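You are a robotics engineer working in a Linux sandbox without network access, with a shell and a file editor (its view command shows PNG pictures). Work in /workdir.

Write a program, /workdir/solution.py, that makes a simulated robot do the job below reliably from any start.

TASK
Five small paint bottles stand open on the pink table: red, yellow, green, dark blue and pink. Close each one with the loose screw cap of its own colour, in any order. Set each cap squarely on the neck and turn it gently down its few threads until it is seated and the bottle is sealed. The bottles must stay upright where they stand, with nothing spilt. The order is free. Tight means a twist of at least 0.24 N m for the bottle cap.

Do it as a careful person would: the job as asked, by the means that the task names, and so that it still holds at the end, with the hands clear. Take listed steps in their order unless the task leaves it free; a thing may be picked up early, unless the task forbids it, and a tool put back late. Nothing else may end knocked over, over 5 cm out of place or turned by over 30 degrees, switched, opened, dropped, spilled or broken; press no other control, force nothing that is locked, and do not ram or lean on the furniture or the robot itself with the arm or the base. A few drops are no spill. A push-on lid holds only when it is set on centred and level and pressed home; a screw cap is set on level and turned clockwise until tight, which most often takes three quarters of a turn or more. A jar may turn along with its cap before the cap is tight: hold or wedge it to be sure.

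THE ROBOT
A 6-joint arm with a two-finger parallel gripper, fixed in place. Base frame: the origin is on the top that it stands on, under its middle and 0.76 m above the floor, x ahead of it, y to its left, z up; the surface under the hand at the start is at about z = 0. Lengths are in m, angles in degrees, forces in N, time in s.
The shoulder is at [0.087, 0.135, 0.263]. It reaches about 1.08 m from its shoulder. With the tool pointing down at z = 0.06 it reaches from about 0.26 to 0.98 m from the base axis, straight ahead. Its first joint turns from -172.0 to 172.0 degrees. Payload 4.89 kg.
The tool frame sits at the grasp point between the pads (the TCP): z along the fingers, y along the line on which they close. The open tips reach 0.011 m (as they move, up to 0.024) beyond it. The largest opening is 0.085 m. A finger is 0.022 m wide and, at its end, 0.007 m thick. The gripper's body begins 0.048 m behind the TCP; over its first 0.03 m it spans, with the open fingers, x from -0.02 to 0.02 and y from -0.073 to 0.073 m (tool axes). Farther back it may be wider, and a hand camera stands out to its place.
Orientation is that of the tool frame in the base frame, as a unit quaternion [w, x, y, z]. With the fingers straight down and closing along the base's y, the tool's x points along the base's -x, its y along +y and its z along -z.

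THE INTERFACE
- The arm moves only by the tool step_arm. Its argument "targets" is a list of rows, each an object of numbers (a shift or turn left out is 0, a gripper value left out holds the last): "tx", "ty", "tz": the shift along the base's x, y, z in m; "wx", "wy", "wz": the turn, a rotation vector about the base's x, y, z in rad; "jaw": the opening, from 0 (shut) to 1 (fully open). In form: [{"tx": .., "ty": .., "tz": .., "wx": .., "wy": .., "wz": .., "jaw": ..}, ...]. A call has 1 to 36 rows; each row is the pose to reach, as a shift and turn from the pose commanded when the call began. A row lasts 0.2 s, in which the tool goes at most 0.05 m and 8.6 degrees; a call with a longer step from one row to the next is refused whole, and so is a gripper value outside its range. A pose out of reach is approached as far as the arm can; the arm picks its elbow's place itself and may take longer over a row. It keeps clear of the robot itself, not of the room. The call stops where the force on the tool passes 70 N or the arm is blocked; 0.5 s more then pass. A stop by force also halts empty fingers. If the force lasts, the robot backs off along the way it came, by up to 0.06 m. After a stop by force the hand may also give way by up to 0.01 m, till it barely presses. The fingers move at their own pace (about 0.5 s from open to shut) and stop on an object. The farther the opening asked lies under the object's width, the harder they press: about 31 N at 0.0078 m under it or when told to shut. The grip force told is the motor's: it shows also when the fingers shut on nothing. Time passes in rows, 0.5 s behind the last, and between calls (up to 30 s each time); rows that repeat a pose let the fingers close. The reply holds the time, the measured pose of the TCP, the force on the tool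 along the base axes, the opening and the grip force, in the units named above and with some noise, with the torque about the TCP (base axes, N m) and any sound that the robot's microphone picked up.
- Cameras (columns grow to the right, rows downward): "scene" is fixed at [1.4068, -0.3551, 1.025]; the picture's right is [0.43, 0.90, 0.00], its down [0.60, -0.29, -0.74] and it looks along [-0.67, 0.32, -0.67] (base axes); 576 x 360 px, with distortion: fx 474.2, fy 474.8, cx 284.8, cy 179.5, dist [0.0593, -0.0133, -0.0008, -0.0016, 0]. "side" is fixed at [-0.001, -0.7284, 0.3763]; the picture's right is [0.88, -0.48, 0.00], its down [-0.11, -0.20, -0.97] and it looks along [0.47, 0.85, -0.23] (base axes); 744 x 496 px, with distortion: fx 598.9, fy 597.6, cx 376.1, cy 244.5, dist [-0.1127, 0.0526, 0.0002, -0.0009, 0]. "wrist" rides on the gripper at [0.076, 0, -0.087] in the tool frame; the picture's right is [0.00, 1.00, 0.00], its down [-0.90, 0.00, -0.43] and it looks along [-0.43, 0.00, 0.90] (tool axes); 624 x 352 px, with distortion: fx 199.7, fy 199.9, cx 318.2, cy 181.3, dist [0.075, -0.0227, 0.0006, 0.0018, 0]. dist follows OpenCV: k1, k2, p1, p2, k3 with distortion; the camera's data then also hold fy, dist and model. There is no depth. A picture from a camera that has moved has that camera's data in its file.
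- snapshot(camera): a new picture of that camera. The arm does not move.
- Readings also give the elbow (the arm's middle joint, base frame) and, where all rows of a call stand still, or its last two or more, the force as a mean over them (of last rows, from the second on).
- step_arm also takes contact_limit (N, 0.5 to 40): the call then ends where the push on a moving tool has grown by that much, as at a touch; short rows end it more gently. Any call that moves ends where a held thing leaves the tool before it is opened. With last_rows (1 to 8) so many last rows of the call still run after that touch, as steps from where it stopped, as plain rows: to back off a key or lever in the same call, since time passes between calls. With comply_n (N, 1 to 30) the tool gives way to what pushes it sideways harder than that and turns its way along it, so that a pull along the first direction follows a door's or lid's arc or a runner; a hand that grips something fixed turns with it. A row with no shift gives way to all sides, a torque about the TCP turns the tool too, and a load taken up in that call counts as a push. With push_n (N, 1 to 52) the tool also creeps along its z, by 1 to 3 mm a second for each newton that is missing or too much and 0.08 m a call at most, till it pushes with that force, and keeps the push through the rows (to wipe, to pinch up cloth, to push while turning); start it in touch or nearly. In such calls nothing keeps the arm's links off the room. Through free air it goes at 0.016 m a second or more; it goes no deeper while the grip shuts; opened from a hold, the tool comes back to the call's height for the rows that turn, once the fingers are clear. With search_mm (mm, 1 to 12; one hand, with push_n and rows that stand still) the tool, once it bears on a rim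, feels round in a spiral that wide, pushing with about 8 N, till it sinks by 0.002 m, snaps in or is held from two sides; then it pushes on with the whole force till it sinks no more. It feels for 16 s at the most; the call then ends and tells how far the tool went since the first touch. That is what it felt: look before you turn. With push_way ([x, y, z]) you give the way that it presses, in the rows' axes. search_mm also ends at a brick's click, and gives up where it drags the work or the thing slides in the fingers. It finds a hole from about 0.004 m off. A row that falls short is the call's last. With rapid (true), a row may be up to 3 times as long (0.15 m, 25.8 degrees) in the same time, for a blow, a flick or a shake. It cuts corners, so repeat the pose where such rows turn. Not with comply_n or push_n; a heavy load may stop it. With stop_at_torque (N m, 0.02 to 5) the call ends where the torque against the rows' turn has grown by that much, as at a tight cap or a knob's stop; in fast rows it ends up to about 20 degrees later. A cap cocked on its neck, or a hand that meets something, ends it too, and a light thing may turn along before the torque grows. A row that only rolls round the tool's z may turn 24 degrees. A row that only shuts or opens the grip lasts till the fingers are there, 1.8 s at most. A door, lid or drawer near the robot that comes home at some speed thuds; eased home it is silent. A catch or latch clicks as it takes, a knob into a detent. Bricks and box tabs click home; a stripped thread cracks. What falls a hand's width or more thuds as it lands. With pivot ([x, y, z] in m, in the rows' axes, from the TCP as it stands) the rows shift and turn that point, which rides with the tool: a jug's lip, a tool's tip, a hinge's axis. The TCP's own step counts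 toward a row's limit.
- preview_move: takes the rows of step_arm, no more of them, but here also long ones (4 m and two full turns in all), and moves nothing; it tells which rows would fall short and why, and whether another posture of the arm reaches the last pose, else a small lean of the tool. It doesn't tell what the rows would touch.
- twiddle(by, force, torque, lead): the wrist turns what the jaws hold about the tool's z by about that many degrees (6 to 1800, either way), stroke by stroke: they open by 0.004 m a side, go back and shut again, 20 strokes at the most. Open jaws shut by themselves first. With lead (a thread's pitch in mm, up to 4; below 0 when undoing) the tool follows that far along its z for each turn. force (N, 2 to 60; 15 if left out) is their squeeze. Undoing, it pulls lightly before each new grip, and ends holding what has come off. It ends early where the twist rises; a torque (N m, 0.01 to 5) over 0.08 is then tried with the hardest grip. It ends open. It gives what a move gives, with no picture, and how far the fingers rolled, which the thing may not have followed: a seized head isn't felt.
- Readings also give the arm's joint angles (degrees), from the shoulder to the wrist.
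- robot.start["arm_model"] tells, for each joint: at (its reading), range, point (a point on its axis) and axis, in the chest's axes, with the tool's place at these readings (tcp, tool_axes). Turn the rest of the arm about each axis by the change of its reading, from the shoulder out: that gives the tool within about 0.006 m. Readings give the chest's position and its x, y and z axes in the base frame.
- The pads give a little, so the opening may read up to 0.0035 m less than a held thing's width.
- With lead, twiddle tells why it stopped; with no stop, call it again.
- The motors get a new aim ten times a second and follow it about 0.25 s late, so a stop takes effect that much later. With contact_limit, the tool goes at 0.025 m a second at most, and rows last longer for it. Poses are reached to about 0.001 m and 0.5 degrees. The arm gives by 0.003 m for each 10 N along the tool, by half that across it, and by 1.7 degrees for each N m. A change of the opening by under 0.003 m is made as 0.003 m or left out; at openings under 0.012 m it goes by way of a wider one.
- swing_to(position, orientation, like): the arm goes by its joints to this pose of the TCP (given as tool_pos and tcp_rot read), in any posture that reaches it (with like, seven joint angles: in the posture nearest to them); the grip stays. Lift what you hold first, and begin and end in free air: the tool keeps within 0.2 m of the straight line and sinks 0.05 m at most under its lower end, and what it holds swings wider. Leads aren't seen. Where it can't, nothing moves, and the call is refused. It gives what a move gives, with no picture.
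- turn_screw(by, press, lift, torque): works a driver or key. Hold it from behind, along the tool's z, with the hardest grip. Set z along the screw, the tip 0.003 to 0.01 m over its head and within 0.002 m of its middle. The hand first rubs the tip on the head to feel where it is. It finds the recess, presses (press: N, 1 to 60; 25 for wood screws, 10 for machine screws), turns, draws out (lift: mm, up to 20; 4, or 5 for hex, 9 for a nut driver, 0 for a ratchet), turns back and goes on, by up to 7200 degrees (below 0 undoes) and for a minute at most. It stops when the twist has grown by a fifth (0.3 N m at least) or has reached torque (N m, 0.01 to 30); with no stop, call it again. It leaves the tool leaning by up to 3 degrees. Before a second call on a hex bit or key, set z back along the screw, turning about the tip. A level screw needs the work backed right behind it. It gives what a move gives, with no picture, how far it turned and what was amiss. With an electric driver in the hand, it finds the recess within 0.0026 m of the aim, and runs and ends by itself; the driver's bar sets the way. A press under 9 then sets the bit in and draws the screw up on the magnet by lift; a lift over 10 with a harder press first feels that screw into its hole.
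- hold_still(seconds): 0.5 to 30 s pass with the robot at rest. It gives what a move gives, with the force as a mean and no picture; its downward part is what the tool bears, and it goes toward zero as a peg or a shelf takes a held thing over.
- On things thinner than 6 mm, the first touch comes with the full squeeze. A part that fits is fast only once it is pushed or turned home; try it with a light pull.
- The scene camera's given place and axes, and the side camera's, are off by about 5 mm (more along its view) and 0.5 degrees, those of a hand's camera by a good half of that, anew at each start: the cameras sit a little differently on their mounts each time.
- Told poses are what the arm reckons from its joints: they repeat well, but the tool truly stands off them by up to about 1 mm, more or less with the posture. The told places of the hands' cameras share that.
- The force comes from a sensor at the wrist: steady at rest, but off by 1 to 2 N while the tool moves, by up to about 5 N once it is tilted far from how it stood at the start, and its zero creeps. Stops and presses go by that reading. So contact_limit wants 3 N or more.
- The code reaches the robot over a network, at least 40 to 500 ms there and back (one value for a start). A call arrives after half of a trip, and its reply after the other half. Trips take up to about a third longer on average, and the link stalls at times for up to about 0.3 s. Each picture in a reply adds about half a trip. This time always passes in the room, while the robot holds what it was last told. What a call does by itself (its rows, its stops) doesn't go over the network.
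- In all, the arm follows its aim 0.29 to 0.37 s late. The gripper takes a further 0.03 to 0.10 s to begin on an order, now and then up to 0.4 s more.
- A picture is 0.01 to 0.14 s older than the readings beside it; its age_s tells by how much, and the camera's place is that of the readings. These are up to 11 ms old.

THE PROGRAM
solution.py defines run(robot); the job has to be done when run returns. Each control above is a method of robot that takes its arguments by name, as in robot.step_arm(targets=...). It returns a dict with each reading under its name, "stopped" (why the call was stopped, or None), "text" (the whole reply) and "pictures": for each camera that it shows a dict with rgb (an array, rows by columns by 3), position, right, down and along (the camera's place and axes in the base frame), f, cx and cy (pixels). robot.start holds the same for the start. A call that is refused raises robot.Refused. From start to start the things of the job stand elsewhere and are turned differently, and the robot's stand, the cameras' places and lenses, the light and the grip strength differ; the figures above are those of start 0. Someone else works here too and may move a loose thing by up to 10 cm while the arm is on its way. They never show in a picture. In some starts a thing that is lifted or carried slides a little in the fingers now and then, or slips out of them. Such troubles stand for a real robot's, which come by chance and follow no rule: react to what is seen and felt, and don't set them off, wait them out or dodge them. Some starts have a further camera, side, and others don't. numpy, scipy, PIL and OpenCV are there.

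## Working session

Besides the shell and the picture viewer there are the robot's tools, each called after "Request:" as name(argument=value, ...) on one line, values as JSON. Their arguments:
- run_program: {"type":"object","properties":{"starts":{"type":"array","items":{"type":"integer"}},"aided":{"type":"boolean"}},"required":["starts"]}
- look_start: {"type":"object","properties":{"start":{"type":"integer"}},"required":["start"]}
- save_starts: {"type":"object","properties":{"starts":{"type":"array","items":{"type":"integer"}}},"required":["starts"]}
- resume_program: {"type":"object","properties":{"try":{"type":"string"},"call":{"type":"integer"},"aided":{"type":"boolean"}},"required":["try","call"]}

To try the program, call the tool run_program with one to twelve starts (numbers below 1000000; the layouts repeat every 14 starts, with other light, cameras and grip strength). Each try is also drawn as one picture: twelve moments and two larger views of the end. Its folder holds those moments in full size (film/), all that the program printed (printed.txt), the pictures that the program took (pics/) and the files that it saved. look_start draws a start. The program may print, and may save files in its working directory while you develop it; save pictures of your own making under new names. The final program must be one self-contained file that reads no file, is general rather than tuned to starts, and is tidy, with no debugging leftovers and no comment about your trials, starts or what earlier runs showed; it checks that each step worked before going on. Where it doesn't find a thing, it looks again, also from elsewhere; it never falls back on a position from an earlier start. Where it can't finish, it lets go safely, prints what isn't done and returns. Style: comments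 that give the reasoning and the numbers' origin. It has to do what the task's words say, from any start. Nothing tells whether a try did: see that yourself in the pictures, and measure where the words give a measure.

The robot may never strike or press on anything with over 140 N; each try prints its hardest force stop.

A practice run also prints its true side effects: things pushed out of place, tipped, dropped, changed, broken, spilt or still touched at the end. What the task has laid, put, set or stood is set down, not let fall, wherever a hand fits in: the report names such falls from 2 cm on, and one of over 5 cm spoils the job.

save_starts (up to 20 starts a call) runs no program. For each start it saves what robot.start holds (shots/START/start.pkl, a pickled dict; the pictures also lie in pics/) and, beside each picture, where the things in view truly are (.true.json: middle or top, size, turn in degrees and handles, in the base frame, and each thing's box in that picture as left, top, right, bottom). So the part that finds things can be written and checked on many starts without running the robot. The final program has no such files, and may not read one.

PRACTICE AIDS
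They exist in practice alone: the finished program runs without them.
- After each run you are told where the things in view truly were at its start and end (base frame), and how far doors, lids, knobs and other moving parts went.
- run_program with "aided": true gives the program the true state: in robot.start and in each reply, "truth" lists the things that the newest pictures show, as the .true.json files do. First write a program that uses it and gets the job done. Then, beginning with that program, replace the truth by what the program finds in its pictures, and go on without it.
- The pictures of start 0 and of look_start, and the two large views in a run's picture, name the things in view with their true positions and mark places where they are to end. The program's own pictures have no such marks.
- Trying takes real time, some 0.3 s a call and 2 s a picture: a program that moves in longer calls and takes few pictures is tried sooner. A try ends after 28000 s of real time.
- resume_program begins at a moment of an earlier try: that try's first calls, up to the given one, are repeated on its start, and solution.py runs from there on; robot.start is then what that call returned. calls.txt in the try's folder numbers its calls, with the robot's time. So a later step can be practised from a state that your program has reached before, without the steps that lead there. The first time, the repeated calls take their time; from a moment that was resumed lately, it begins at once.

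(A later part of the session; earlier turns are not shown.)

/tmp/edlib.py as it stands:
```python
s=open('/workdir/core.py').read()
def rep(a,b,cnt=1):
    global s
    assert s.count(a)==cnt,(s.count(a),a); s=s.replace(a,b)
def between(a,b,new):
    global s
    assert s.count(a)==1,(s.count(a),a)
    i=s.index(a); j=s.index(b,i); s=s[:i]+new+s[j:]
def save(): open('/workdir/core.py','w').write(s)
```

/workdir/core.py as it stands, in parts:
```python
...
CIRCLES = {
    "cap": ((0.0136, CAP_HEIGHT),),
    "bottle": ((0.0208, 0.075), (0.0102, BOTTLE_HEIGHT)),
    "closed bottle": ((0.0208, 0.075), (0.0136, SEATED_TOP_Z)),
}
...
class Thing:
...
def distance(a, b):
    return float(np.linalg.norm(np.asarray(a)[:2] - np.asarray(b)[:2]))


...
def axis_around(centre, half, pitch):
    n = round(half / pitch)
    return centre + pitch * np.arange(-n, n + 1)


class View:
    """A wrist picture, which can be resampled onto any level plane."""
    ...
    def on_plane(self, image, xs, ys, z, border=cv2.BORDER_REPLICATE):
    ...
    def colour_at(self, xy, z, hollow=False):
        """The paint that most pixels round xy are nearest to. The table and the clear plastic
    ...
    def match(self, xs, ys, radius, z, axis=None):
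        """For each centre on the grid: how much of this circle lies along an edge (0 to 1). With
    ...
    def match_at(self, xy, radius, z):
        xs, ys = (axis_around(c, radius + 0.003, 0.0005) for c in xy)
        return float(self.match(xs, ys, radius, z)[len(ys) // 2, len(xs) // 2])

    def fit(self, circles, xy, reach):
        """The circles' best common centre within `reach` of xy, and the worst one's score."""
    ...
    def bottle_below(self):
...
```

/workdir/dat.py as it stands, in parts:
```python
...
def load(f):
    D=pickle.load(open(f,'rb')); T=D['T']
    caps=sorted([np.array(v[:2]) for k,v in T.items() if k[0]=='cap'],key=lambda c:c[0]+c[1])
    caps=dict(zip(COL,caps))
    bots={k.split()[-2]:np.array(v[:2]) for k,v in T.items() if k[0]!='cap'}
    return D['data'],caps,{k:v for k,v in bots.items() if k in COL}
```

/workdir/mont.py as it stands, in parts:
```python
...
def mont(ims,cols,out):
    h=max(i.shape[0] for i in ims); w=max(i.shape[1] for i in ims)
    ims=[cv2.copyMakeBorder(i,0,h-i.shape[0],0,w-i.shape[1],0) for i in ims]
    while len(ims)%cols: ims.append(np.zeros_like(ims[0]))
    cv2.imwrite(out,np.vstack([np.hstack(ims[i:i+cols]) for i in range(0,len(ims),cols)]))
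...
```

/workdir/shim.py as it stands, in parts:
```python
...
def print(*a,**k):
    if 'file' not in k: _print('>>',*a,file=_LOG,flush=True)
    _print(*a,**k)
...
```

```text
truly, at the end (base frame, m): bottle of green watercolour middle [0.519, 0.214, 0.055], turned -52.0 degrees; bottle of red watercolour middle [0.51, -0.122, 0.055], turned 105.0 degrees; bottle of yellow watercolour middle [0.443, -0.249, 0.055], turned -77.0 degrees; bottle of dark blue watercolour middle [0.287, -0.371, 0.055], turned -31.0 degrees; bottle of pink watercolour middle [0.913, 0.293, 0.055], turned -21.0 degrees; bottle cap middle [0.913, 0.293, 0.106], turned 139.0 degrees; green-hub syringe plunger middle [0.749, 0.277, 0.006], slid to -0.0 (shut 0.0, open 0.053); yellow-hub syringe plunger middle [0.741, 0.328, 0.007], slid to 0.0255 (shut 0.0, open 0.053); green-hub syringe middle [0.725, 0.257, 0.005], turned -49.0 degrees; yellow-hub syringe middle [0.703, 0.286, 0.005], turned -42.0 degrees; sponge middle [0.834, 0.453, 0.016]; blank scalloped card middle [0.632, 0.352, 0.001], turned -155.0 degrees; bottle cap middle [0.519, 0.214, 0.106], turned 136.0 degrees; bowl middle [0.742, 0.566, 0.026], turned 45.0 degrees; lab beaker middle [0.605, 0.499, 0.048], turned 75.0 degrees; spare paper cup middle [0.516, 0.41, 0.029], turned 65.0 degrees
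truly, parts that move: green-hub syringe plunger slides from 0 (shut) to 53 (open) mm: -0 at the start, -0 to -0 on the way, -0 at the end; yellow-hub syringe plunger slides from 0 (shut) to 53 (open) mm: 25.5 at the start, 25.5 to 25.5 on the way, 25.5 at the end; blue-hub syringe plunger slides from 0 (shut) to 53 (open) mm: 30.6 at the start, 30.6 to 30.6 on the way, 30.6 at the end; turntable plate turns from 0 (shut) to 360 (open) degrees: -0 at the start, -0 to -0 on the way, -0 at the end
The dark blue bottle is closed, with a twist of 0.32 N m.
The red bottle is closed, with a twist of 0.27 N m.
The yellow bottle is closed, with a twist of 0.29 N m.
The green bottle is closed, with a twist of 0.29 N m.
The pink bottle is closed, with a twist of 0.28 N m.

start 97: the program ran to its end; ended at 878 s after 464 calls; force stops 0; side effects: none; picture: runs/034_start97/film.png
truly, at the start (base frame, m): bottle of green watercolour middle [0.852, 0.182, 0.055], turned -7.0 degrees; bottle of red watercolour middle [0.354, -0.29, 0.055], turned 22.0 degrees; bottle of yellow watercolour middle [0.537, -0.106, 0.055], turned 21.0 degrees; bottle of dark blue watercolour middle [0.261, -0.47, 0.055], turned 123.0 degrees; bottle of pink watercolour middle [0.975, 0.139, 0.055], turned 30.0 degrees; scalloped card middle [0.44, 0.075, 0.001], turned 20.0 degrees; stacked paper cup middle [0.301, -0.01, 0.026], turned -159.0 degrees; stacked paper cup middle [0.302, -0.005, 0.025], turned 169.0 degrees; stacked paper cup middle [0.3, -0.016, 0.027], turned -5.0 degrees; stacked paper cup middle [0.299, -0.021, 0.027], turned -20.0 degrees; stacked paper cup middle [0.298, -0.027, 0.028], turned 154.0 degrees; stacked paper cup middle [0.297,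 -0.032, 0.029], turned 175.0 degrees; innermost cup of the lying stack middle [0.296, -0.037, 0.03], turned -13.0 degrees; bottle cap middle [0.658, -0.163, 0.008], turned 45.0 degrees; bottle cap middle [0.552, -0.269, 0.008], turned 45.0 degrees; bottle cap middle [0.764, -0.057, 0.008], turned 45.0 degrees
truly, at the end (base frame, m): bottle of green watercolour middle [0.852, 0.183, 0.055], turned -13.0 degrees; bottle of red watercolour middle [0.354, -0.289, 0.055], turned 8.0 degrees; bottle of yellow watercolour middle [0.536, -0.106, 0.055], turned 12.0 degrees; bottle of dark blue watercolour middle [0.261, -0.467, 0.055], turned 115.0 degrees; bottle of pink watercolour middle [0.977, 0.141, 0.055], turned 14.0 degrees; bottle cap middle [0.852, 0.183, 0.106], turned 148.0 degrees; bottle cap middle [0.977, 0.141, 0.106], turned 127.0 degrees; green-hub syringe plunger middle [0.784, 0.242, 0.006], slid to -0.0 (shut 0.0, open 0.053); green-hub syringe middle [0.76, 0.221, 0.005], turned -49.0 degrees; yellow-hub syringe plunger middle [0.777, 0.293, 0.007], slid to 0.0255 (shut 0.0, open 0.053); yellow-hub syringe middle [0.738, 0.25, 0.005], turned -42.0 degrees; needle guard middle [0.712, 0.221, 0.005], turned -42.0 degrees; sponge middle [0.87, 0.417, 0.016]; blank scalloped card middle [0.667, 0.317, 0.001], turned -155.0 degrees
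truly, parts that move: blue-hub syringe plunger slides from 0 (shut) to 53 (open) mm: 30.6 at the start, 30.6 to 30.6 on the way, 30.6 at the end; turntable plate turns from 0 (shut) to 360 (open) degrees: -0 at the start, -0 to -0 on the way, -0 at the end; green-hub syringe plunger slides from 0 (shut) to 53 (open) mm: -0 at the start, -0 to -0 on the way, -0 at the end; yellow-hub syringe plunger slides from 0 (shut) to 53 (open) mm: 25.5 at the start, 25.5 to 25.5 on the way, 25.5 at the end
The dark blue bottle is closed, with a twist of 0.32 N m.
The red bottle is closed, with a twist of 0.28 N m.
The yellow bottle is closed, with a twist of 0.28 N m.
The green bottle is closed, with a twist of 0.27 N m.
The pink bottle is closed, with a twist of 0.28 N m.
```

```bash
cd /workdir && grep -n "run_down" runs/034_start92/log.txt | tail -2 | cut -c1-160; n=$(grep -n "run_down" runs/034_start92/log.txt | tail -1 | cut -d: -f1); grep -n "below bottle pink\|below closed bottle pink" runs/034_start92/log.txt | head -30; tail -n +$n runs/034_start92/log.txt | grep -v "survey/travel\|survey SNAP" | head -50 | cut -c1-200; cat mont.py | head -30
```

```text
891:813 run_down t 1434.5 d[0.0 0.0 0.0] [0.865, 0.2906, 0.1226] lean 0.4 -0.5 roll 67.7 F [-1.8, 1.0, 13.8] T [-0.18, 0.17, 0.03] w 0.0272 25.2  
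892:814 run_down t 1436.8 d[0.0 0.0 0.0] [0.8646, 0.2904, 0.1227] lean 0.3 -0.4 roll 67.9 F [1.03, 1.84, 3.42] T [-0.18, 0.01, 0.02] w 0.0272 25.4  
126:   below bottle pink [0.8708 0.2914] 0.53
129:   below bottle pink [0.8705 0.2914] 0.63
857:   below bottle pink [0.8705 0.2913] 0.60
879:   below bottle pink [0.8705 0.2913] 0.58
898:   below bottle pink [0.8689 0.297 ] 0.24
901:   below closed bottle pink [0.8717 0.2917] 0.46
904:   below bottle pink [0.8693 0.2966] 0.26
921:   below bottle pink [0.8678 0.2934] 0.22
924:   below closed bottle pink [0.8718 0.2918] 0.42
927:   below bottle pink [0.8696 0.2974] 0.25
931:   below bottle pink [ 0.349  -0.3808] 0.08
981:   below bottle pink [0.8676 0.2936] 0.21
984:   below closed bottle pink [0.8718 0.2917] 0.44
987:   below bottle pink [0.8694 0.2967] 0.28
1037:   below closed bottle pink [0.8708 0.292 ] 0.41
1040:   below bottle pink [0.8687 0.2962] 0.25
1043:   below closed bottle pink [0.8718 0.2914] 0.47
1095:   below bottle pink [0.8679 0.2934] 0.19
1098:   below closed bottle pink [0.8718 0.2916] 0.47
1101:   below bottle pink [0.8684 0.2974] 0.23
1205:   below bottle pink [0.8704 0.2967] 0.15
1208:   below closed bottle pink [0.8716 0.2915] 0.51
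1211:   below bottle pink [0.869  0.2966] 0.30
1263:   below bottle pink [0.8725 0.2974] 0.20
1266:   below closed bottle pink [0.8714 0.2914] 0.45
1269:   below bottle pink [0.8696 0.2969] 0.29
1374:   below bottle pink [0.8694 0.2963] 0.18
1377:   below closed bottle pink [0.8717 0.2913] 0.47
1380:   below bottle pink [0.869  0.2962] 0.27
814 run_down t 1436.8 d[0.0 0.0 0.0] [0.8646, 0.2904, 0.1227] lean 0.3 -0.4 roll 67.9 F [1.03, 1.84, 3.42] T [-0.18, 0.01, 0.02] w 0.0272 25.4  
815 let_go/grip t 1438.7 d[0.0 0.0 0.0] [0.8636, 0.2901, 0.1215] lean 0.3 -0.4 roll 67.9 F [0.35, 1.82, -1.01] T [-0.25, 0.03, 0.0] w 0.0504 0.2  
816 let_go/rise t 1440.0 d[0.0 0.0 48.5] [0.8641, 0.2903, 0.1703] lean 0.3 -0.4 roll 67.9 F [-0.1, 1.7, -1.8] T [-0.22, 0.0, -0.01] w 0.0504 0.0  
817 measure/travel t 1445.3 d[-41.9 5.3 -5.7] [0.8217, 0.295, 0.1644] lean 0.0 0.0 roll -58.0 F [0.5, 1.1, -1.6] T [-0.14, 0.07, 0.01] w 0.0504 0.1  
818 measure/travel t 1450.0 d[-33.9 4.3 -4.6] [0.7884, 0.2999, 0.1596] lean 0.1 -0.0 roll -159.9 F [0.3, 1.9, -1.5] T [-0.25, 0.04, 0.01] w 0.0504 0.1  
819 measure SNAP 86
   below bottle pink [0.8689 0.297 ] 0.24
820 measure/travel t 1451.8 d[-1.8 5.1 0.4] [0.7864, 0.3049, 0.1608] lean 0.1 -0.0 roll -159.9 F [0.3, 1.5, -1.3] T [-0.19, 0.05, 0.0] w 0.0504 0.1  
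821 measure SNAP 87
   below closed bottle pink [0.8717 0.2917] 0.46
822 measure/travel t 1453.6 d[3.1 -4.7 -0.8] [0.7891, 0.3003, 0.1594] lean 0.1 -0.0 roll -160.3 F [0.3, 2.3, -1.3] T [-0.31, 0.05, 0.0] w 0.0504 0.1  
823 measure SNAP 88
   below bottle pink [0.8693 0.2966] 0.26
   spot cap 5 pink 0.17 [0.684 0.278]; pink 0.17 [0.687 0.518]
   spot bottle 5 pink 0.17 [0.855 0.287]
835 measure/travel t 1480.1 d[-67.1 -148.8 -107.5] [0.7882, 0.3139, 0.1728] lean 0.1 -0.0 roll -143.7 F [0.0, 1.9, -1.4] T [-0.25, 0.0, 0.01] w 0.0504 0.1  
836 measure/travel t 1481.8 d[-8.0 -17.8 -12.9] [0.7805, 0.296, 0.1599] lean 0.1 -0.0 roll -160.1 F [0.3, 2.0, -1.5] T [-0.26, 0.06, 0.01] w 0.0504 0.0  
837 measure SNAP 94
   below bottle pink [0.8678 0.2934] 0.22
838 measure/travel t 1483.6 d[5.1 5.7 0.1] [0.7847, 0.3016, 0.1595] lean 0.1 -0.1 roll -159.7 F [-0.4, 1.3, -1.5] T [-0.17, -0.05, 0.01] w 0.0504 0.1  
839 measure SNAP 95
   below closed bottle pink [0.8718 0.2918] 0.42
840 measure/travel t 1485.4 d[4.9 -1.3 0.5] [0.7899, 0.3, 0.1603] lean 0.1 -0.1 roll -159.9 F [-0.2, 1.8, -1.8] T [-0.23, -0.02, -0.01] w 0.0504 0.1  
841 measure SNAP 96
   below bottle pink [0.8696 0.2974] 0.25
842 measure/travel t 1491.2 d[-428.5 -581.7 -0.3] [0.3615, -0.2814, 0.1596] lean -0.1 0.4 roll -160.2 F [0.0, 1.5, -1.2] T [-0.19, 0.01, 0.01] w 0.0504 0.0  
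843 measure/travel t 1492.3 d[0.0 0.0 0.0] [0.3617, -0.2812, 0.1596] lean -0.0 0.3 roll -160.2 F [-0.15, 1.53, -1.2] T [-0.25, 0.0, 0.0] w 0.0504 0.0  
844 measure SNAP 97
   below bottle pink [ 0.349  -0.3808] 0.08
   spot cap 21 red 0.21 [0.178 0.21 ]; red 0.19 [0.16  0.239]; pink 0.17 [0.684 0.278]; red 0.17 [0.48  0.376]; red 0.17 [0.234 0.268]; red 0.17 [0.308 0.342]; green 0.17 [0.828 0.438]; red 0.16 [ 0.4
   spot bottle 21 red 0.21 [ 0.473 -0.056]; dark blue 0.20 [ 0.264 -0.428]; green 0.19 [ 0.54  -0.218]; pink 0.18 [0.855 0.287]; yellow 0.18 [0.234 0.28 ]; pink 0.16 [0.471 0.362]
889 measure/travel t 1578.2 d[-67.0 -147.8 -106.6] [0.788, 0.3144, 0.1737] lean -0.3 -0.2 roll -143.3 F [-0.2, 2.1, -1.4] T [-0.29, -0.01, 0.01] w 0.0504 0.0  
890 measure/travel t 1579.9 d[-8.4 -18.6 -13.4] [0.78, 0.2961, 0.1605] lean -0.4 -0.3 roll -160.1 F [-0.1, 2.3, -1.6] T [-0.3, 0.0, 0.01] w 0.0504 0.0  
891 measure SNAP 119
   below bottle pink [0.8676 0.2936] 0.21
892 measure/travel t 1581.7 d[5.3 5.8 -0.5] [0.7849, 0.302, 0.1595] lean 0.2 -0.2 roll -159.7 F [-0.8, 1.1, -1.6] T [-0.15, -0.12, 0.02] w 0.0504 0.1  
893 measure SNAP 120
   below closed bottle pink [0.8718 0.2917] 0.44
894 measure/travel t 1583.5 d[4.7 -1.7 0.5] [0.7898, 0.3002, 0.1596] lean 0.0 0.3 roll -160.1 F [-0.4, 1.7, -1.2] T [-0.23, -0.05, 0.01] w 0.0504 0.0  
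895 measure SNAP 121
   below bottle pink [0.8694 0.2967] 0.28
>> Setback at the pink bottle: the bottle was not found.
   spot cap 20 pink 0.17 [0.684 0.278]; pink 0.17 [ 0.119 -0.202]; pink 0.17 [ 0.534 -0.22 ]; pink 0.17 [ 0.476 -0.063]; dark blue 0.17 [ 0.261 -0.423]; pink 0.17 [0.549 0.436]; green 0.17 [0.792 0.37
   spot bottle 20 dark blue 0.25 [ 0.261 -0.429]; green 0.24 [ 0.538 -0.218]; red 0.19 [ 0.474 -0.058]; yellow 0.16 [ 0.382 -0.111]; pink 0.16 [0.856 0.287]
939 measure/travel t 1669.6 d[-95.4 -85.8 -104.9] [0.7961, 0.309, 0.1753] lean -0.3 0.2 roll -140.3 F [-0.1, 1.7, -0.8] T [-0.24, 0.0, 0.01] w 0.0504 0.0  
940 measure/travel t 1671.5 d[-14.3 -12.8 -15.7] [0.7813, 0.2962, 0.1603] lean 0.0 0.2 roll -159.9 F [0.0, 1.9, -0.6] T [-0.25, 0.02, 0.01] w 0.0504 0.2  
941 measure SNAP 142
   below closed bottle pink [0.8708 0.292 ] 0.41
942 measure/travel t 1673.3 d[7.3 4.3 -0.3] [0.7886, 0.3007, 0.1597] lean 0.2 -0.4 roll -159.6 F [-0.6, 1.9, -1.4] T [-0.26, -0.08, 0.01] w 0.0504 0.0  
943 measure SNAP 143
import sys,cv2,numpy as np
def mont(ims,cols,out):
    h=max(i.shape[0] for i in ims); w=max(i.shape[1] for i in ims)
    ims=[cv2.copyMakeBorder(i,0,h-i.shape[0],0,w-i.shape[1],0) for i in ims]
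    while len(ims)%cols: ims.append(np.zeros_like(ims[0]))
    cv2.imwrite(out,np.vstack([np.hstack(ims[i:i+cols]) for i in range(0,len(ims),cols)]))
if __name__=='__main__':
    mont([cv2.imread(f) for f in sys.argv[3:]],int(sys.argv[2]),sys.argv[1])
```

```bash
cd /workdir && cat > /tmp/v92.py <<'EOF'
import sys,pickle; sys.path.insert(0,'/workdir')
from core import *
from mont import mont
P=pickle.load(open('/workdir/runs/034_start92/pics.pkl','rb'))
ims=[]
for i in (84,85,86,87):
    v=View(P[i]['pic']); xs,ys=(axis_around(c,0.04,0.0002) for c in v.eye[:2])
    im=v.on_plane(v.rgb,xs,ys,0.11)
    c,s=v.fit(CIRCLES['bottle'],v.eye[:2],0.025); t,ts=v.fit(CIRCLES['closed bottle'],v.eye[:2],0.025)
    print(i,v.eye,c,s,v.match_at(c,*CIRCLES['bottle'][-1]),'|',t,ts,v.match_at(t,*CIRCLES['closed bottle'][-1]),v.match_at(t,*CIRCLES['bottle'][-1]))
    im=np.ascontiguousarray(np.clip(im,0,255).astype(np.uint8)[...,::-1])
    px=lambda p:(int((p[0]-xs[0])/0.0002),int((p[1]-ys[0])/0.0002))
    cv2.circle(im,px(c),51,(0,255,0),1); cv2.circle(im,px(t),68,(255,0,0),1)
    ims.append(im)
mont(ims,4,'/tmp/v92.png')
EOF
python3 /tmp/v92.py
```

```text
84 [0.8637 0.2904 0.2465] [0.87045799 0.29127953] 0.5799153933523968 0.7439017613977976 | [0.87105808 0.29139877] 0.5282215011593894 0.5187027070162455 0.7277896477969745
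85 [0.863  0.2903 0.2464] [0.86885623 0.29697777] 0.24343042905099785 0.3475478157789223 | [0.87135446 0.2918341 ] 0.4928761703336604 0.49195552973628465 -0.0537110195434191
86 [0.8618 0.296  0.2472] [0.87639472 0.2878628 ] 0.11105162345449013 0.11612415663281758 | [0.87166697 0.29170513] 0.46475971606615507 0.47154015660561793 -0.05470650545739853
87 [0.8642 0.2914 0.2461] [0.86934327 0.29664348] 0.2617202019495927 0.3434084663452896 | [0.87148132 0.29178333] 0.5040181415585339 0.4942468148942024 -0.0790069704313609
```

View /tmp/v92.png

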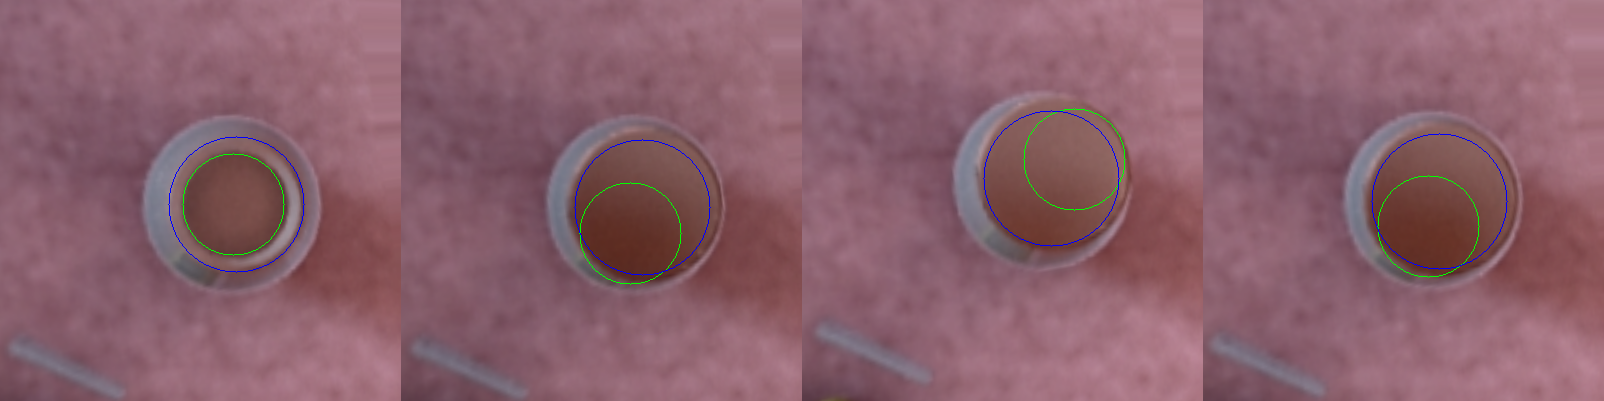

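```bash
cd /workdir && cat > /tmp/oc.py <<'EOF'
import sys,pickle,glob,re; sys.path.insert(0,'/workdir')
from core import *
from multiprocessing import Pool
cv2.setNumThreads(1)
def one(d):
    try: P=pickle.load(open(d+'/pics.pkl','rb'))
    except Exception: return []
    out=[]; k=None
    for l in open(d+'/log.txt'):
        m=re.search(r'SNAP (\d+)',l)
        if m: k=int(m[1])-1
        m=re.match(r'   below (bottle|closed bottle) (.*?) \[.*\] (\S+)',l)
        if m and k is not None:
            v=View(P[k]['pic'])
            c,s=v.fit(CIRCLES['bottle'],v.eye[:2],0.025); t,ts=v.fit(CIRCLES['closed bottle'],v.eye[:2],0.025)
            mouth,top=CIRCLES['bottle'][-1],CIRCLES['closed bottle'][-1]; sh=CIRCLES['bottle'][0]
            out.append(dict(d=d.split('/')[-1],k=k,kind=m[1],col=m[2],s=s,ts=ts,mc=v.match_at(c,*mouth),tt=v.match_at(t,*top),mt=v.match_at(t,*mouth),tc=v.match_at(c,*top),sc=v.match_at(c,*sh),st=v.match_at(t,*sh),dist=distance(c,t),off=distance(t,v.eye)))
    return out
if __name__=='__main__':
    D=[d for r in ('018','020','024','033','034') for d in sorted(glob.glob('/workdir/runs/%s*'%r))]
    with Pool(2) as p: R=sum(p.map(one,D),[])
    pickle.dump(R,open('/tmp/oc.pkl','wb')); print(len(R))
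EOF
time python3 /tmp/oc.py
cat > /tmp/oc2.py <<'EOF'
import pickle,numpy as np
import cv2
R=[r for r in pickle.load(open('/tmp/oc.pkl','rb')) if max(r['s'],r['ts'])>0.2]
im=np.full((600,1800,3),255,np.uint8)
def P(j,x,y,c): cv2.circle(im,(j*600+int(100+x*500),int(500-y*500)),2,c,-1)
for j in range(3):
    for g in np.arange(0,1,0.2):
        cv2.line(im,(j*600+int(100+g*500),0),(j*600+int(100+g*500),599),(220,220,220)); cv2.line(im,(j*600,int(500-g*500)),(j*600+599,int(500-g*500)),(220,220,220))
for r in R:
    c=(0,0,255) if r['kind']=='bottle' else (255,0,0)
    if r['d']=='034_start92' and r['k']>84 and r['col']=='pink': c=(0,160,0)
    P(0,r['tt'],r['mc'],c); P(1,r['tt'],r['mt'],c); P(2,(r['tt']+r['st'])/2,(r['mc']+r['sc'])/2,c)
cv2.imwrite('/tmp/oc.png',im)
EOF
python3 /tmp/oc2.py
```

```text
1896
real	1m21.706s
user	2m23.269s
sys	0m6.468s
```

View /tmp/oc.png

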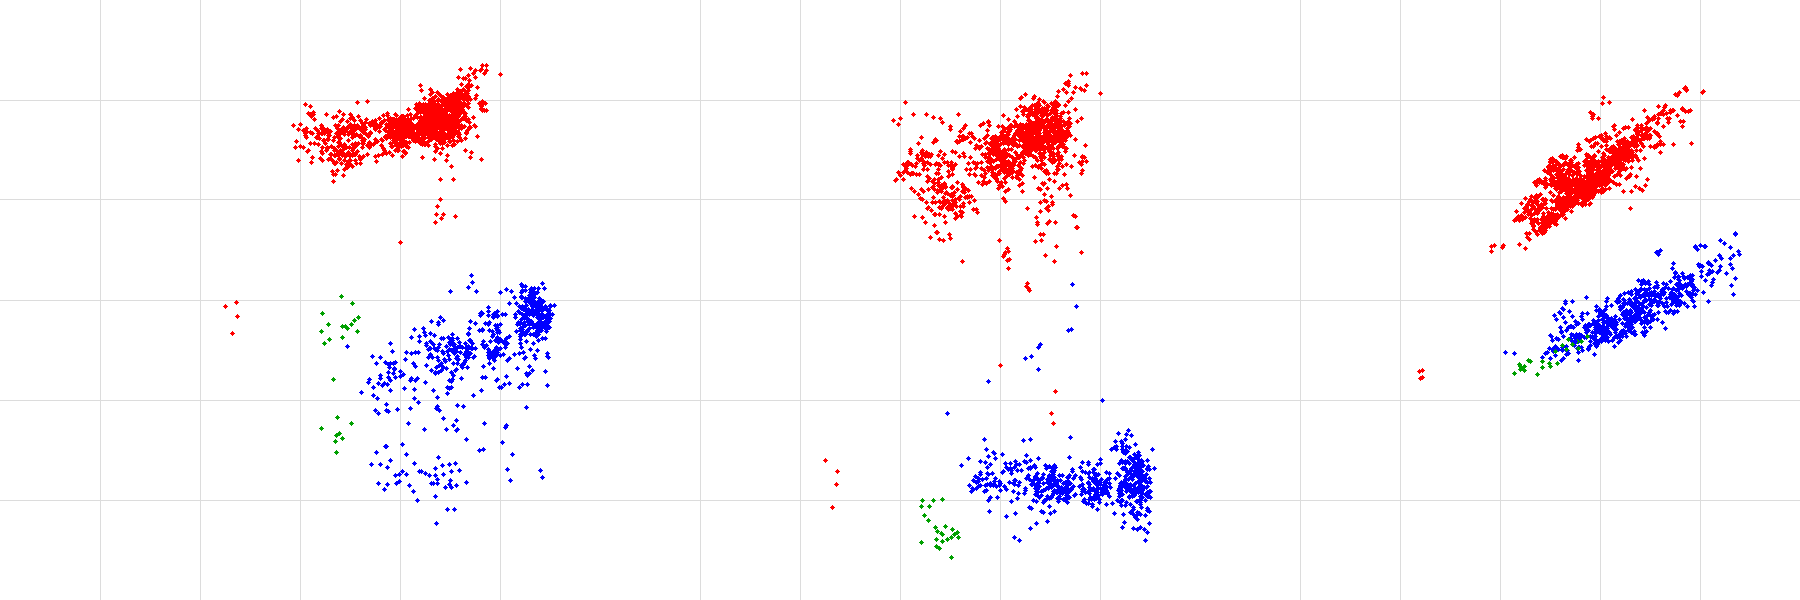

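```bash
cd /workdir && cat > /tmp/oc3.py <<'EOF'
import pickle,numpy as np
R=[r for r in pickle.load(open('/tmp/oc.pkl','rb')) if max(r['s'],r['ts'])>0.3]
for r in R:
    if r['d']=='034_start92' and r['k']>84 and r['col']=='pink': r['kind']='closed bottle'
for name,f in dict(sum=lambda r:(r['mc']+r['sc'])/(r['tt']+r['st']),mc=lambda r:r['mc'],worst=lambda r:r['s']/r['ts'],old=lambda r:r['mc']/r['tt']).items():
    o=np.sort([f(r) for r in R if r['kind']=='bottle']); c=np.sort([f(r) for r in R if r['kind']!='bottle'])
    print(name,len(o),len(c),'open',o[:10].round(2),np.median(o).round(2),'closed',np.median(c).round(2),c[-10:].round(2))
print(np.sort([r['ts'] for r in R if r['kind']!='bottle'])[:10], np.sort([r['s'] for r in R if r['kind']=='bottle'])[:10])
EOF
python3 /tmp/oc3.py; for s in 71 94; do python3 summ.py 034_start$s | cut -c1-700; done
```

```text
sum 1246 641 open [0.88 0.9  0.91 0.91 0.92 0.92 0.93 0.93 0.95 0.95] 1.11 closed 0.56 [0.71 0.72 0.72 0.72 0.72 0.73 0.73 0.73 0.74 0.75]
mc 1246 641 open [0.52 0.55 0.56 0.57 0.57 0.57 0.59 0.6  0.64 0.64] 0.75 closed 0.31 [0.42 0.42 0.42 0.42 0.43 0.43 0.43 0.43 0.44 0.45]
worst 1246 641 open [0.82 0.82 0.83 0.84 0.84 0.84 0.86 0.86 0.87 0.87] 1.05 closed 0.53 [1.02 1.02 1.03 1.03 1.04 1.04 1.08 1.1  1.16 1.16]
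old 1246 641 open [0.8  0.82 0.83 0.83 0.85 0.86 0.87 0.88 0.89 0.91] 1.17 closed 0.41 [0.7  0.71 0.71 0.71 0.72 0.76 0.77 0.78 0.84 0.84]
[0.30498643 0.3062774  0.31443762 0.32441267 0.32490571 0.32772849
 0.32839121 0.33002529 0.33576642 0.33641681] [0.31063959 0.31116261 0.31667269 0.32159478 0.32408228 0.32436322
 0.32783622 0.3278771  0.32815894 0.33039754]
== 034_start71
   #382 grip18N {#383 pick_cap/rise stopped in row 5: the held thing left the tool; the commanded pose is now the measured one} => Setback at the pink bottle: the cap slipped out.
   SURVEY21 #452 grip16N {#453 pick_cap/rise stopped in row 6: the held thing left the tool; the commanded pose is now the measured one} => Setback at the pink bottle: the cap slipped out.
   SURVEY20 SURVEY21 SURVEY5 => Setback at the pink bottle: the cap was moved.
   plain: x1 x1 x2 x6 x3 calls 774 1397.3 | aside max 5.9 min 0.55 top min 0.50
== 034_start94
   #406 grip18N {#407 pick_cap/rise stopped in row 6: the held thing left the tool; the commanded pose is now the measured one} => Setback at the pink bottle: the cap slipped out.
   low0.27 SURVEY21 SURVEY21 => Setback at the pink bottle: the hand came down on something.
   plain: x5 x1 x1 x3 x9 calls 725 1450.5 | aside max 4.3 min 0.51 top min 0.54
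```

```bash
cd /workdir && cat > /tmp/e2.py <<'EOF'
exec(open('/tmp/edlib.py').read())
between('''    def bottle_below(self):''','''

def spot(''','''    def bottle_below(self):
        fits = {kind: self.fit(CIRCLES[kind], self.eye[:2], 0.025)
                for kind in ("bottle", "closed bottle")}
        as_open, as_closed = (sum(self.match_at(centre, *circle) for circle in CIRCLES[kind])
                              for kind, (centre, _) in fits.items())
        # An open neck's outside passes for a cap's edge, so an open bottle fits both models about
        # alike (0.9 to 1.3); a closed one reaches 0.75 at most.
        kind = "bottle" if as_open > 0.81 * as_closed else "closed bottle"
        centre, score = fits[kind]
        return Thing(kind, self.colour_at(centre, CIRCLES[kind][-1][1]), centre, score)
''')
save()
EOF
python3 /tmp/e2.py; python3 -c "import core"; for a in "034_start71 383" "034_start94 407"; do set -- $a; echo $1; n=$(grep -n "^$2 " runs/$1/log.txt | cut -d: -f1); tail -n +$n runs/$1/log.txt | grep -v "travel\|SNAP\|set_on\|tighten\|run_down\|spot bottle\|aside" | head -58 | cut -c1-170 | sed 's/lean.*roll/roll/; s/ T \[.*\] w/ w/'; done
```

```text
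034_start71
383 pick_cap/rise t 686.0 d[0.0 0.0 144.9] [0.7989, 0.0498, 0.1195] roll -159.7 F [-0.4, -0.1, -0.3] w 0.0232 0.1 stopped in row 5: the 
384 pick_cap/check_grasp/grip t 687.9 d[0.0 0.0 0.0] [0.7991, 0.0498, 0.1199] roll -159.7 F [0.0, 0.02, -0.44] w 0.0 21.3  
>> Setback at the pink bottle: the cap slipped out.
385 free_hand/rise t 689.4 d[0.0 0.0 50.1] [0.7989, 0.0498, 0.1699] roll -159.7 F [0.6, 0.3, -0.9] w 0.0 20.7  
   below bottle pink [0.9342 0.183 ] 0.53
   below cap green [0.8015 0.4607] 0.38
   below lying cap green [0.7935 0.3781] 0.35
   below lying cap green [0.7937 0.3784] 0.35
   spot cap 21 pink 0.26 [0.801 0.046]; red 0.23 [0.192 0.21 ]; red 0.19 [0.216 0.357]; pink 0.19 [ 0.242 -0.008]; pink 0.18 [-0.162 -0.214]; red 0.18 [0.176 0.237]; gree
   below cap pink [0.8012 0.0521] 0.68
   height cap pink [0.8007 0.0492] 0.68 True
   below bottle pink [0.9341 0.1827] 0.54
   below cap pink [0.8008 0.0523] 0.67
449 pick_cap/descend t 801.1 d[0.0 0.0 -114.5] [0.8003, 0.0487, 0.0451] roll -160.0 F [0.1, 0.5, 0.0] w 0.0499 0.0  
451 pick_cap/descend t 805.4 d[0.0 0.0 -20.4] [0.8001, 0.0495, 0.0249] roll -160.0 F [0.0, 0.0, 0.2] w 0.0499 0.0  
452 pick_cap/grip t 807.2 d[0.0 0.0 0.0] [0.8002, 0.0496, 0.025] roll -160.1 F [0.06, 0.06, 0.31] w 0.0273 15.8  
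453 pick_cap/rise t 809.0 d[0.0 0.0 145.0] [0.7999, 0.0498, 0.1496] roll -160.1 F [-0.2, 0.0, -0.8] w 0.0236 0.0 stopped in row 6: th
454 pick_cap/check_grasp/grip t 810.8 d[0.0 0.0 0.0] [0.8, 0.0498, 0.1498] roll -160.1 F [-0.16, 0.07, -0.98] w 0.0 22.1  
>> Setback at the pink bottle: the cap slipped out.
455 free_hand/rise t 811.8 d[0.0 0.0 20.2] [0.8, 0.0497, 0.1693] roll -160.1 F [0.5, -0.2, -0.6] w 0.0 22.4  
   below bottle pink [0.9342 0.183 ] 0.53
   below lying cap red [ 0.3355 -0.1944] 0.38
   below lying cap pink [ 0.3586 -0.1823] 0.36
   below lying cap red [ 0.3363 -0.1956] 0.37
   below lying cap green [0.8344 0.4443] 0.33
   below cap green [0.8008 0.4617] 0.34
   spot cap 20 red 0.27 [0.849 0.119]; dark blue 0.19 [ 0.232 -0.35 ]; pink 0.18 [-0.162 -0.214]; green 0.18 [0.471 0.002]; pink 0.17 [ 0.239 -0.05 ]; red 0.17 [0.244 0.0
   below lying cap pink [0.5043 0.0204] 0.40
   below lying cap pink [0.5077 0.0217] 0.40
   below closed bottle dark blue [ 0.2487 -0.3534] 0.53
   below closed bottle red [ 0.3284 -0.1955] 0.54
   below closed bottle yellow [ 0.4928 -0.0845] 0.59
   below closed bottle green [0.4815 0.0117] 0.66
   below bottle pink [0.9341 0.1828] 0.51
   spot cap 21 red 0.25 [0.848 0.12 ]; red 0.22 [0.216 0.356]; pink 0.20 [ 0.243 -0.009]; pink 0.20 [0.192 0.212]; red 0.19 [0.318 0.333]; pink 0.19 [-0.158 -0.214]; dark
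573 PREVIEW every row is in reach
   below closed bottle yellow [ 0.4929 -0.0842] 0.58
   below closed bottle green [0.4815 0.0119] 0.68
   below lying cap pink [0.5043 0.0168] 0.35
   spot cap 5 green 0.18 [ 0.471 -0.003]; red 0.18 [0.246 0.264]; pink 0.18 [ 0.351 -0.184]; pink 0.17 [ 0.237 -0.054]; red 0.17 [0.194 0.208]; pink 0.17 [ 0.52  -0.076];
   below lying cap pink [ 0.5171 -0.0714] 0.33
   below lying cap red [ 0.3397 -0.1944] 0.37
   below lying cap pink [ 0.3594 -0.1867] 0.39
   below lying cap red [ 0.336  -0.1947] 0.36
   below upturned cap pink [0.846  0.1248] 0.57
>> Setback at the pink bottle: the cap was moved.
   below bottle pink [0.9342 0.1827] 0.53
   below upturned cap pink [0.846  0.1251] 0.62
   below closed bottle dark blue [ 0.2484 -0.3536] 0.54
   below closed bottle red [ 0.3284 -0.1954] 0.54
   below closed bottle yellow [ 0.493 -0.084] 0.57
   below closed bottle green [0.4815 0.0117] 0.66
   below bottle pink [0.9342 0.1828] 0.53
   spot cap 20 pink 0.24 [0.849 0.12 ]; pink 0.19 [-0.162 -0.214]; dark blue 0.18 [ 0.243 -0.344]; green 0.18 [ 0.473 -0.005]; green 0.18 [0.801 0.378]; red 0.17 [0.192 0
662 PREVIEW would fall short: row 3 (row 3: the arm would meet the robot's body; short by 0.0 m and 21.0 degrees; no clear posture reaches the last pose from here
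665 PREVIEW every row is in reach
   below bottle pink [0.9341 0.1828] 0.57
   below upturned cap pink [0.8478 0.1226] 0.59
034_start94
407 pick_cap/rise t 802.6 d[0.0 0.0 145.0] [0.798, 0.0483, 0.149] roll -160.2 F [-1.1, -1.0, 0.0] w 0.0229 0.1 stopped in row 6: the h
408 pick_cap/check_grasp/grip t 804.6 d[0.0 0.0 0.0] [0.7979, 0.0483, 0.1491] roll -160.2 F [-0.57, -0.93, -0.1] w 0.0 20.4  
>> Setback at the pink bottle: the cap slipped out.
409 free_hand/rise t 805.8 d[0.0 0.0 20.9] [0.7977, 0.0482, 0.1698] roll -160.2 F [-0.3, -0.5, -0.1] w 0.0 20.6  
   below bottle pink [0.9019 0.1345] 0.54
   below lying cap red [ 0.5568 -0.1487] 0.27
   below cap green [ 0.5502 -0.1286] 0.33
   below cap green [ 0.5493 -0.1146] 0.37
   below lying cap green [0.7917 0.4565] 0.38
   below cap green [0.797  0.4581] 0.34
   spot cap 21 red 0.27 [0.81 0.01]; red 0.22 [0.194 0.208]; pink 0.21 [0.916 0.143]; red 0.19 [0.177 0.236]; dark blue 0.18 [ 0.309 -0.42 ]; pink 0.18 [ 0.536 -0.132]; g
   below lying cap pink [0.6867 0.2831] 0.38
   below closed bottle dark blue [ 0.3066 -0.4129] 0.60
   below closed bottle red [ 0.4625 -0.1786] 0.71
   below closed bottle yellow [ 0.3483 -0.2453] 0.56
   below closed bottle green [ 0.5441 -0.1228] 0.76
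   below bottle pink [0.9021 0.1344] 0.55
   spot cap 21 pink 0.26 [0.81  0.012]; red 0.19 [ 0.246 -0.006]; green 0.18 [ 0.574 -0.114]; pink 0.17 [ 0.232 -0.058]; pink 0.17 [0.564 0.43 ]; pink 0.17 [ 0.54  -0.129
525 PREVIEW every row is in reach
   below lying cap pink [0.6882 0.2848] 0.38
529 upright_cap/turn_over/pick_cap/descend t 1043.1 d[0.0 0.0 -115.0] [0.6913, 0.2818, 0.045] roll -129.8 F [0.0, -0.2, 1.3] w 0.05 0.
531 upright_cap/turn_over/pick_cap/descend t 1047.5 d[0.0 0.0 -20.1] [0.691, 0.2817, 0.0317] roll -130.1 F [-0.3, -0.5, 2.3] w 0.05 0.
532 upright_cap/turn_over/pick_cap/descend t 1048.8 d[0.0 0.0 -6.7] [0.691, 0.2817, 0.0317] roll -130.1 F [-0.4, -0.5, 1.9] w 0.05 0.4
>> Setback at the pink bottle: the hand came down on something.
533 free_hand/rise t 1051.0 d[0.0 0.0 138.3] [0.6905, 0.2817, 0.1696] roll -130.1 F [0.1, -0.3, 0.5] w 0.05 0.0  
   below bottle pink [0.9021 0.1344] 0.54
   below upturned cap pink [0.8046 0.0152] 0.58
   below closed bottle dark blue [ 0.3066 -0.4128] 0.60
   below closed bottle red [ 0.4625 -0.1783] 0.68
   below closed bottle yellow [ 0.3484 -0.2455] 0.55
   below closed bottle green [ 0.544 -0.123] 0.77
   below bottle pink [0.9023 0.1345] 0.54
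   spot cap 21 red 0.27 [0.81 0.01]; pink 0.24 [0.918 0.132]; red 0.22 [0.216 0.354]; red 0.21 [ 0.243 -0.03 ]; pink 0.20 [0.562 0.567]; pink 0.19 [ 0.244 -0.005]; dark b
594 PREVIEW every row is in reach
   below bottle pink [0.9021 0.1344] 0.52
   below upturned cap pink [0.8099 0.0182] 0.57
600 upright_cap/turn_over/pick_cap/descend t 1186.9 d[0.0 0.0 -115.1] [0.8082, 0.014, 0.0449] roll -85.0 F [-0.1, -1.2, 1.3] w 0.05 0.0
602 upright_cap/turn_over/pick_cap/descend t 1191.2 d[0.0 0.0 -19.8] [0.8079, 0.0138, 0.025] roll -85.2 F [-0.2, -0.6, 1.2] w 0.05 0.0 
603 upright_cap/turn_over/pick_cap/grip t 1193.4 d[0.0 0.0 0.0] [0.8081, 0.0138, 0.0254] roll -85.2 F [-0.11, -0.47, 2.37] w 0.0272 19.
604 upright_cap/turn_over/pick_cap/rise t 1196.3 d[0.0 0.0 144.6] [0.8082, 0.0145, 0.1694] roll -85.2 F [-0.1, -0.4, 0.0] w 0.0272 19.1
606 upright_cap/turn_over/set_down/descend t 1206.1 d[0.0 0.0 -157.2] [0.7205, 0.0396, 0.0254] roll -89.8 F [0.1, -0.6, 1.8] w 0.0272 18.
607 upright_cap/turn_over/set_down/descend t 1207.5 d[0.0 0.0 -12.4] [0.7202, 0.0394, 0.0254] roll -89.8 F [0.1, -0.3, 1.6] w 0.0272 18.5
608 upright_cap/turn_over/set_down/grip t 1209.5 d[0.0 0.0 0.0] [0.7202, 0.0394, 0.0254] roll -89.8 F [-0.07, -0.53, 1.23] w 0.0504 0.0 
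610 upright_cap/turn_over/quarter_turn/tilt t 1212.5 d[0.0 0.0 8.0] [0.7194, 0.0404, 0.0333] roll -90.1 F [-0.4, -0.8, 0.1] w 0.0504 0.
611 upright_cap/turn_over/quarter_turn/tilt/glide t 1215.3 d[2.4 12.2 1.1] [0.7219, 0.0528, 0.0335] roll -68.5 F [-0.6, 0.2, -1.6] T [-0.31, -0.07, 0.14] 
612 upright_cap/turn_over/quarter_turn/tilt/descend t 1217.0 d[0.0 0.0 -7.1] [0.7218, 0.0529, 0.0272] roll -68.5 F [-0.7, 0.9, -1.0] T [-0.31, -0.08, 0.17
613 upright_cap/turn_over/quarter_turn/grip t 1219.2 d[0.0 0.0 0.0] [0.7219, 0.0528, 0.0273] roll -68.5 F [-0.54, 0.93, -1.08] w 0.
614 upright_cap/turn_over/quarter_turn/tilt t 1220.8 d[0.0 0.0 18.0] [0.722, 0.0528, 0.0448] roll -68.5 F [-0.6, 0.7, -2.6] w 0.027
615 upright_cap/turn_over/quarter_turn/tilt/glide t 1225.0 d[-4.6 -31.0 -2.1] [0.7176, 0.0215, 0.0426] roll -113.4 F [0.0, -2.3, 2.6] T [-0.03, 0.07, 0.06] 
616 upright_cap/turn_over/quarter_turn/tilt/descend t 1228.0 d[0.0 0.0 -17.9] [0.7177, 0.0218, 0.0271] roll -113.4 F [0.1, -2.3, 3.4] w 0
617 upright_cap/turn_over/quarter_turn/tilt/descend t 1229.5 d[0.0 0.0 -2.4] [0.7177, 0.0217, 0.0271] roll -113.4 F [0.1, -2.4, 3.0] w 
618 upright_cap/turn_over/quarter_turn/grip t 1231.5 d[0.0 0.0 0.0] [0.7177, 0.0217, 0.027] roll -113.4 F [0.04, -2.55, 2.74] w 0.0497
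619 upright_cap/turn_over/quarter_turn/tilt t 1233.0 d[0.0 0.0 8.0] [0.7175, 0.0215, 0.0349] roll -113.4 F [-0.3, -2.5, 1.6] w 0.0497 0.
620 upright_cap/turn_over/quarter_turn/tilt/glide t 1237.3 d[5.1 36.7 -0.2] [0.7223, 0.0577, 0.035] roll -68.2 F [-0.5, 0.4, -2.0] T [-0.37, -0.06, 0.13] 
621 upright_cap/turn_over/quarter_turn/tilt/descend t 1239.3 d[0.0 0.0 -8.3] [0.7224, 0.0578, 0.0269] roll -68.2 F [-0.4, 0.6, -1.5] T [-0.36, -0.05, 0.12
622 upright_cap/turn_over/quarter_turn/grip t 1241.5 d[0.0 0.0 0.0] [0.7224, 0.0578, 0.0267] roll -68.2 F [-0.22, 0.62, -1.6] w 0.0
623 upright_cap/turn_over/quarter_turn/tilt t 1243.0 d[0.0 0.0 18.0] [0.7225, 0.0577, 0.0447] roll -68.2 F [-0.5, 0.7, -2.5] w 0.02
624 upright_cap/turn_over/quarter_turn/tilt/glide t 1247.2 d[-4.3 -30.3 -2.3] [0.7187, 0.0273, 0.0416] roll -112.1 F [0.4, -2.2, 2.6] T [-0.02, 0.15, 0.09] 
```

```bash
cd /workdir && cat > /tmp/ly.py <<'EOF'
import sys,pickle,glob,re; sys.path.insert(0,'/workdir')
from core import *
from mont import mont
out=[]
for d in sorted(glob.glob('/workdir/runs/02[5-9]*')+glob.glob('/workdir/runs/03*')):
    try: L=open(d+'/log.txt').read().split('\n')
    except Exception: continue
    if not any('below lying' in l for l in L): continue
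    P=pickle.load(open(d+'/pics.pkl','rb')); k=None
    for l in L:
        m=re.search(r'SNAP (\d+)',l)
        if m: k=int(m[1])-1
        m=re.match(r'   below lying cap (.*?) \[(.*)\] (\S+)',l)
        if m:
            xy=np.array(m[2].split(),float); real=False
            for t in P[k].get('truth') or []:
                if t['name']=='bottle cap' and distance(t['centre'],xy)<0.012 and t['centre'][2]<0.03: real=True
            out.append(dict(d=d.split('/')[-1],k=k,col=m[1],xy=xy,s=float(m[3]),real=real,pic=P[k]['pic']))
pickle.dump(out,open('/tmp/ly.pkl','wb'))
ims=[]; seen=[]
for o in sorted(out,key=lambda o:(not o['real'],o['col'],-o['s'])):
    if o['s']<0.33 and not o['real']: continue
    if sum(d==o['d'] and distance(x,o['xy'])<0.01 for d,x in seen)>=(2 if o['col']=='pink' else 1): continue
    seen.append((o['d'],o['xy']))
    v=View(o['pic']); xs,ys=(axis_around(c,0.035,0.0004) for c in o['xy'])
    im=np.ascontiguousarray(np.clip(v.on_plane(v.rgb,xs,ys,0.018),0,255).astype(np.uint8)[...,::-1])
    cv2.putText(im,'%s %s %.2f'%('R' if o['real'] else 'f',o['col'][:6],o['s']),(2,14),0,0.5,(255,255,255),1); cv2.putText(im,o['d'],(2,170),0,0.4,(255,255,255),1)
    ims.append(im)
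print(len(out),len(ims)); mont(ims,10,'/tmp/ly.png')
EOF
python3 /tmp/ly.py
```

```text
68 23
```

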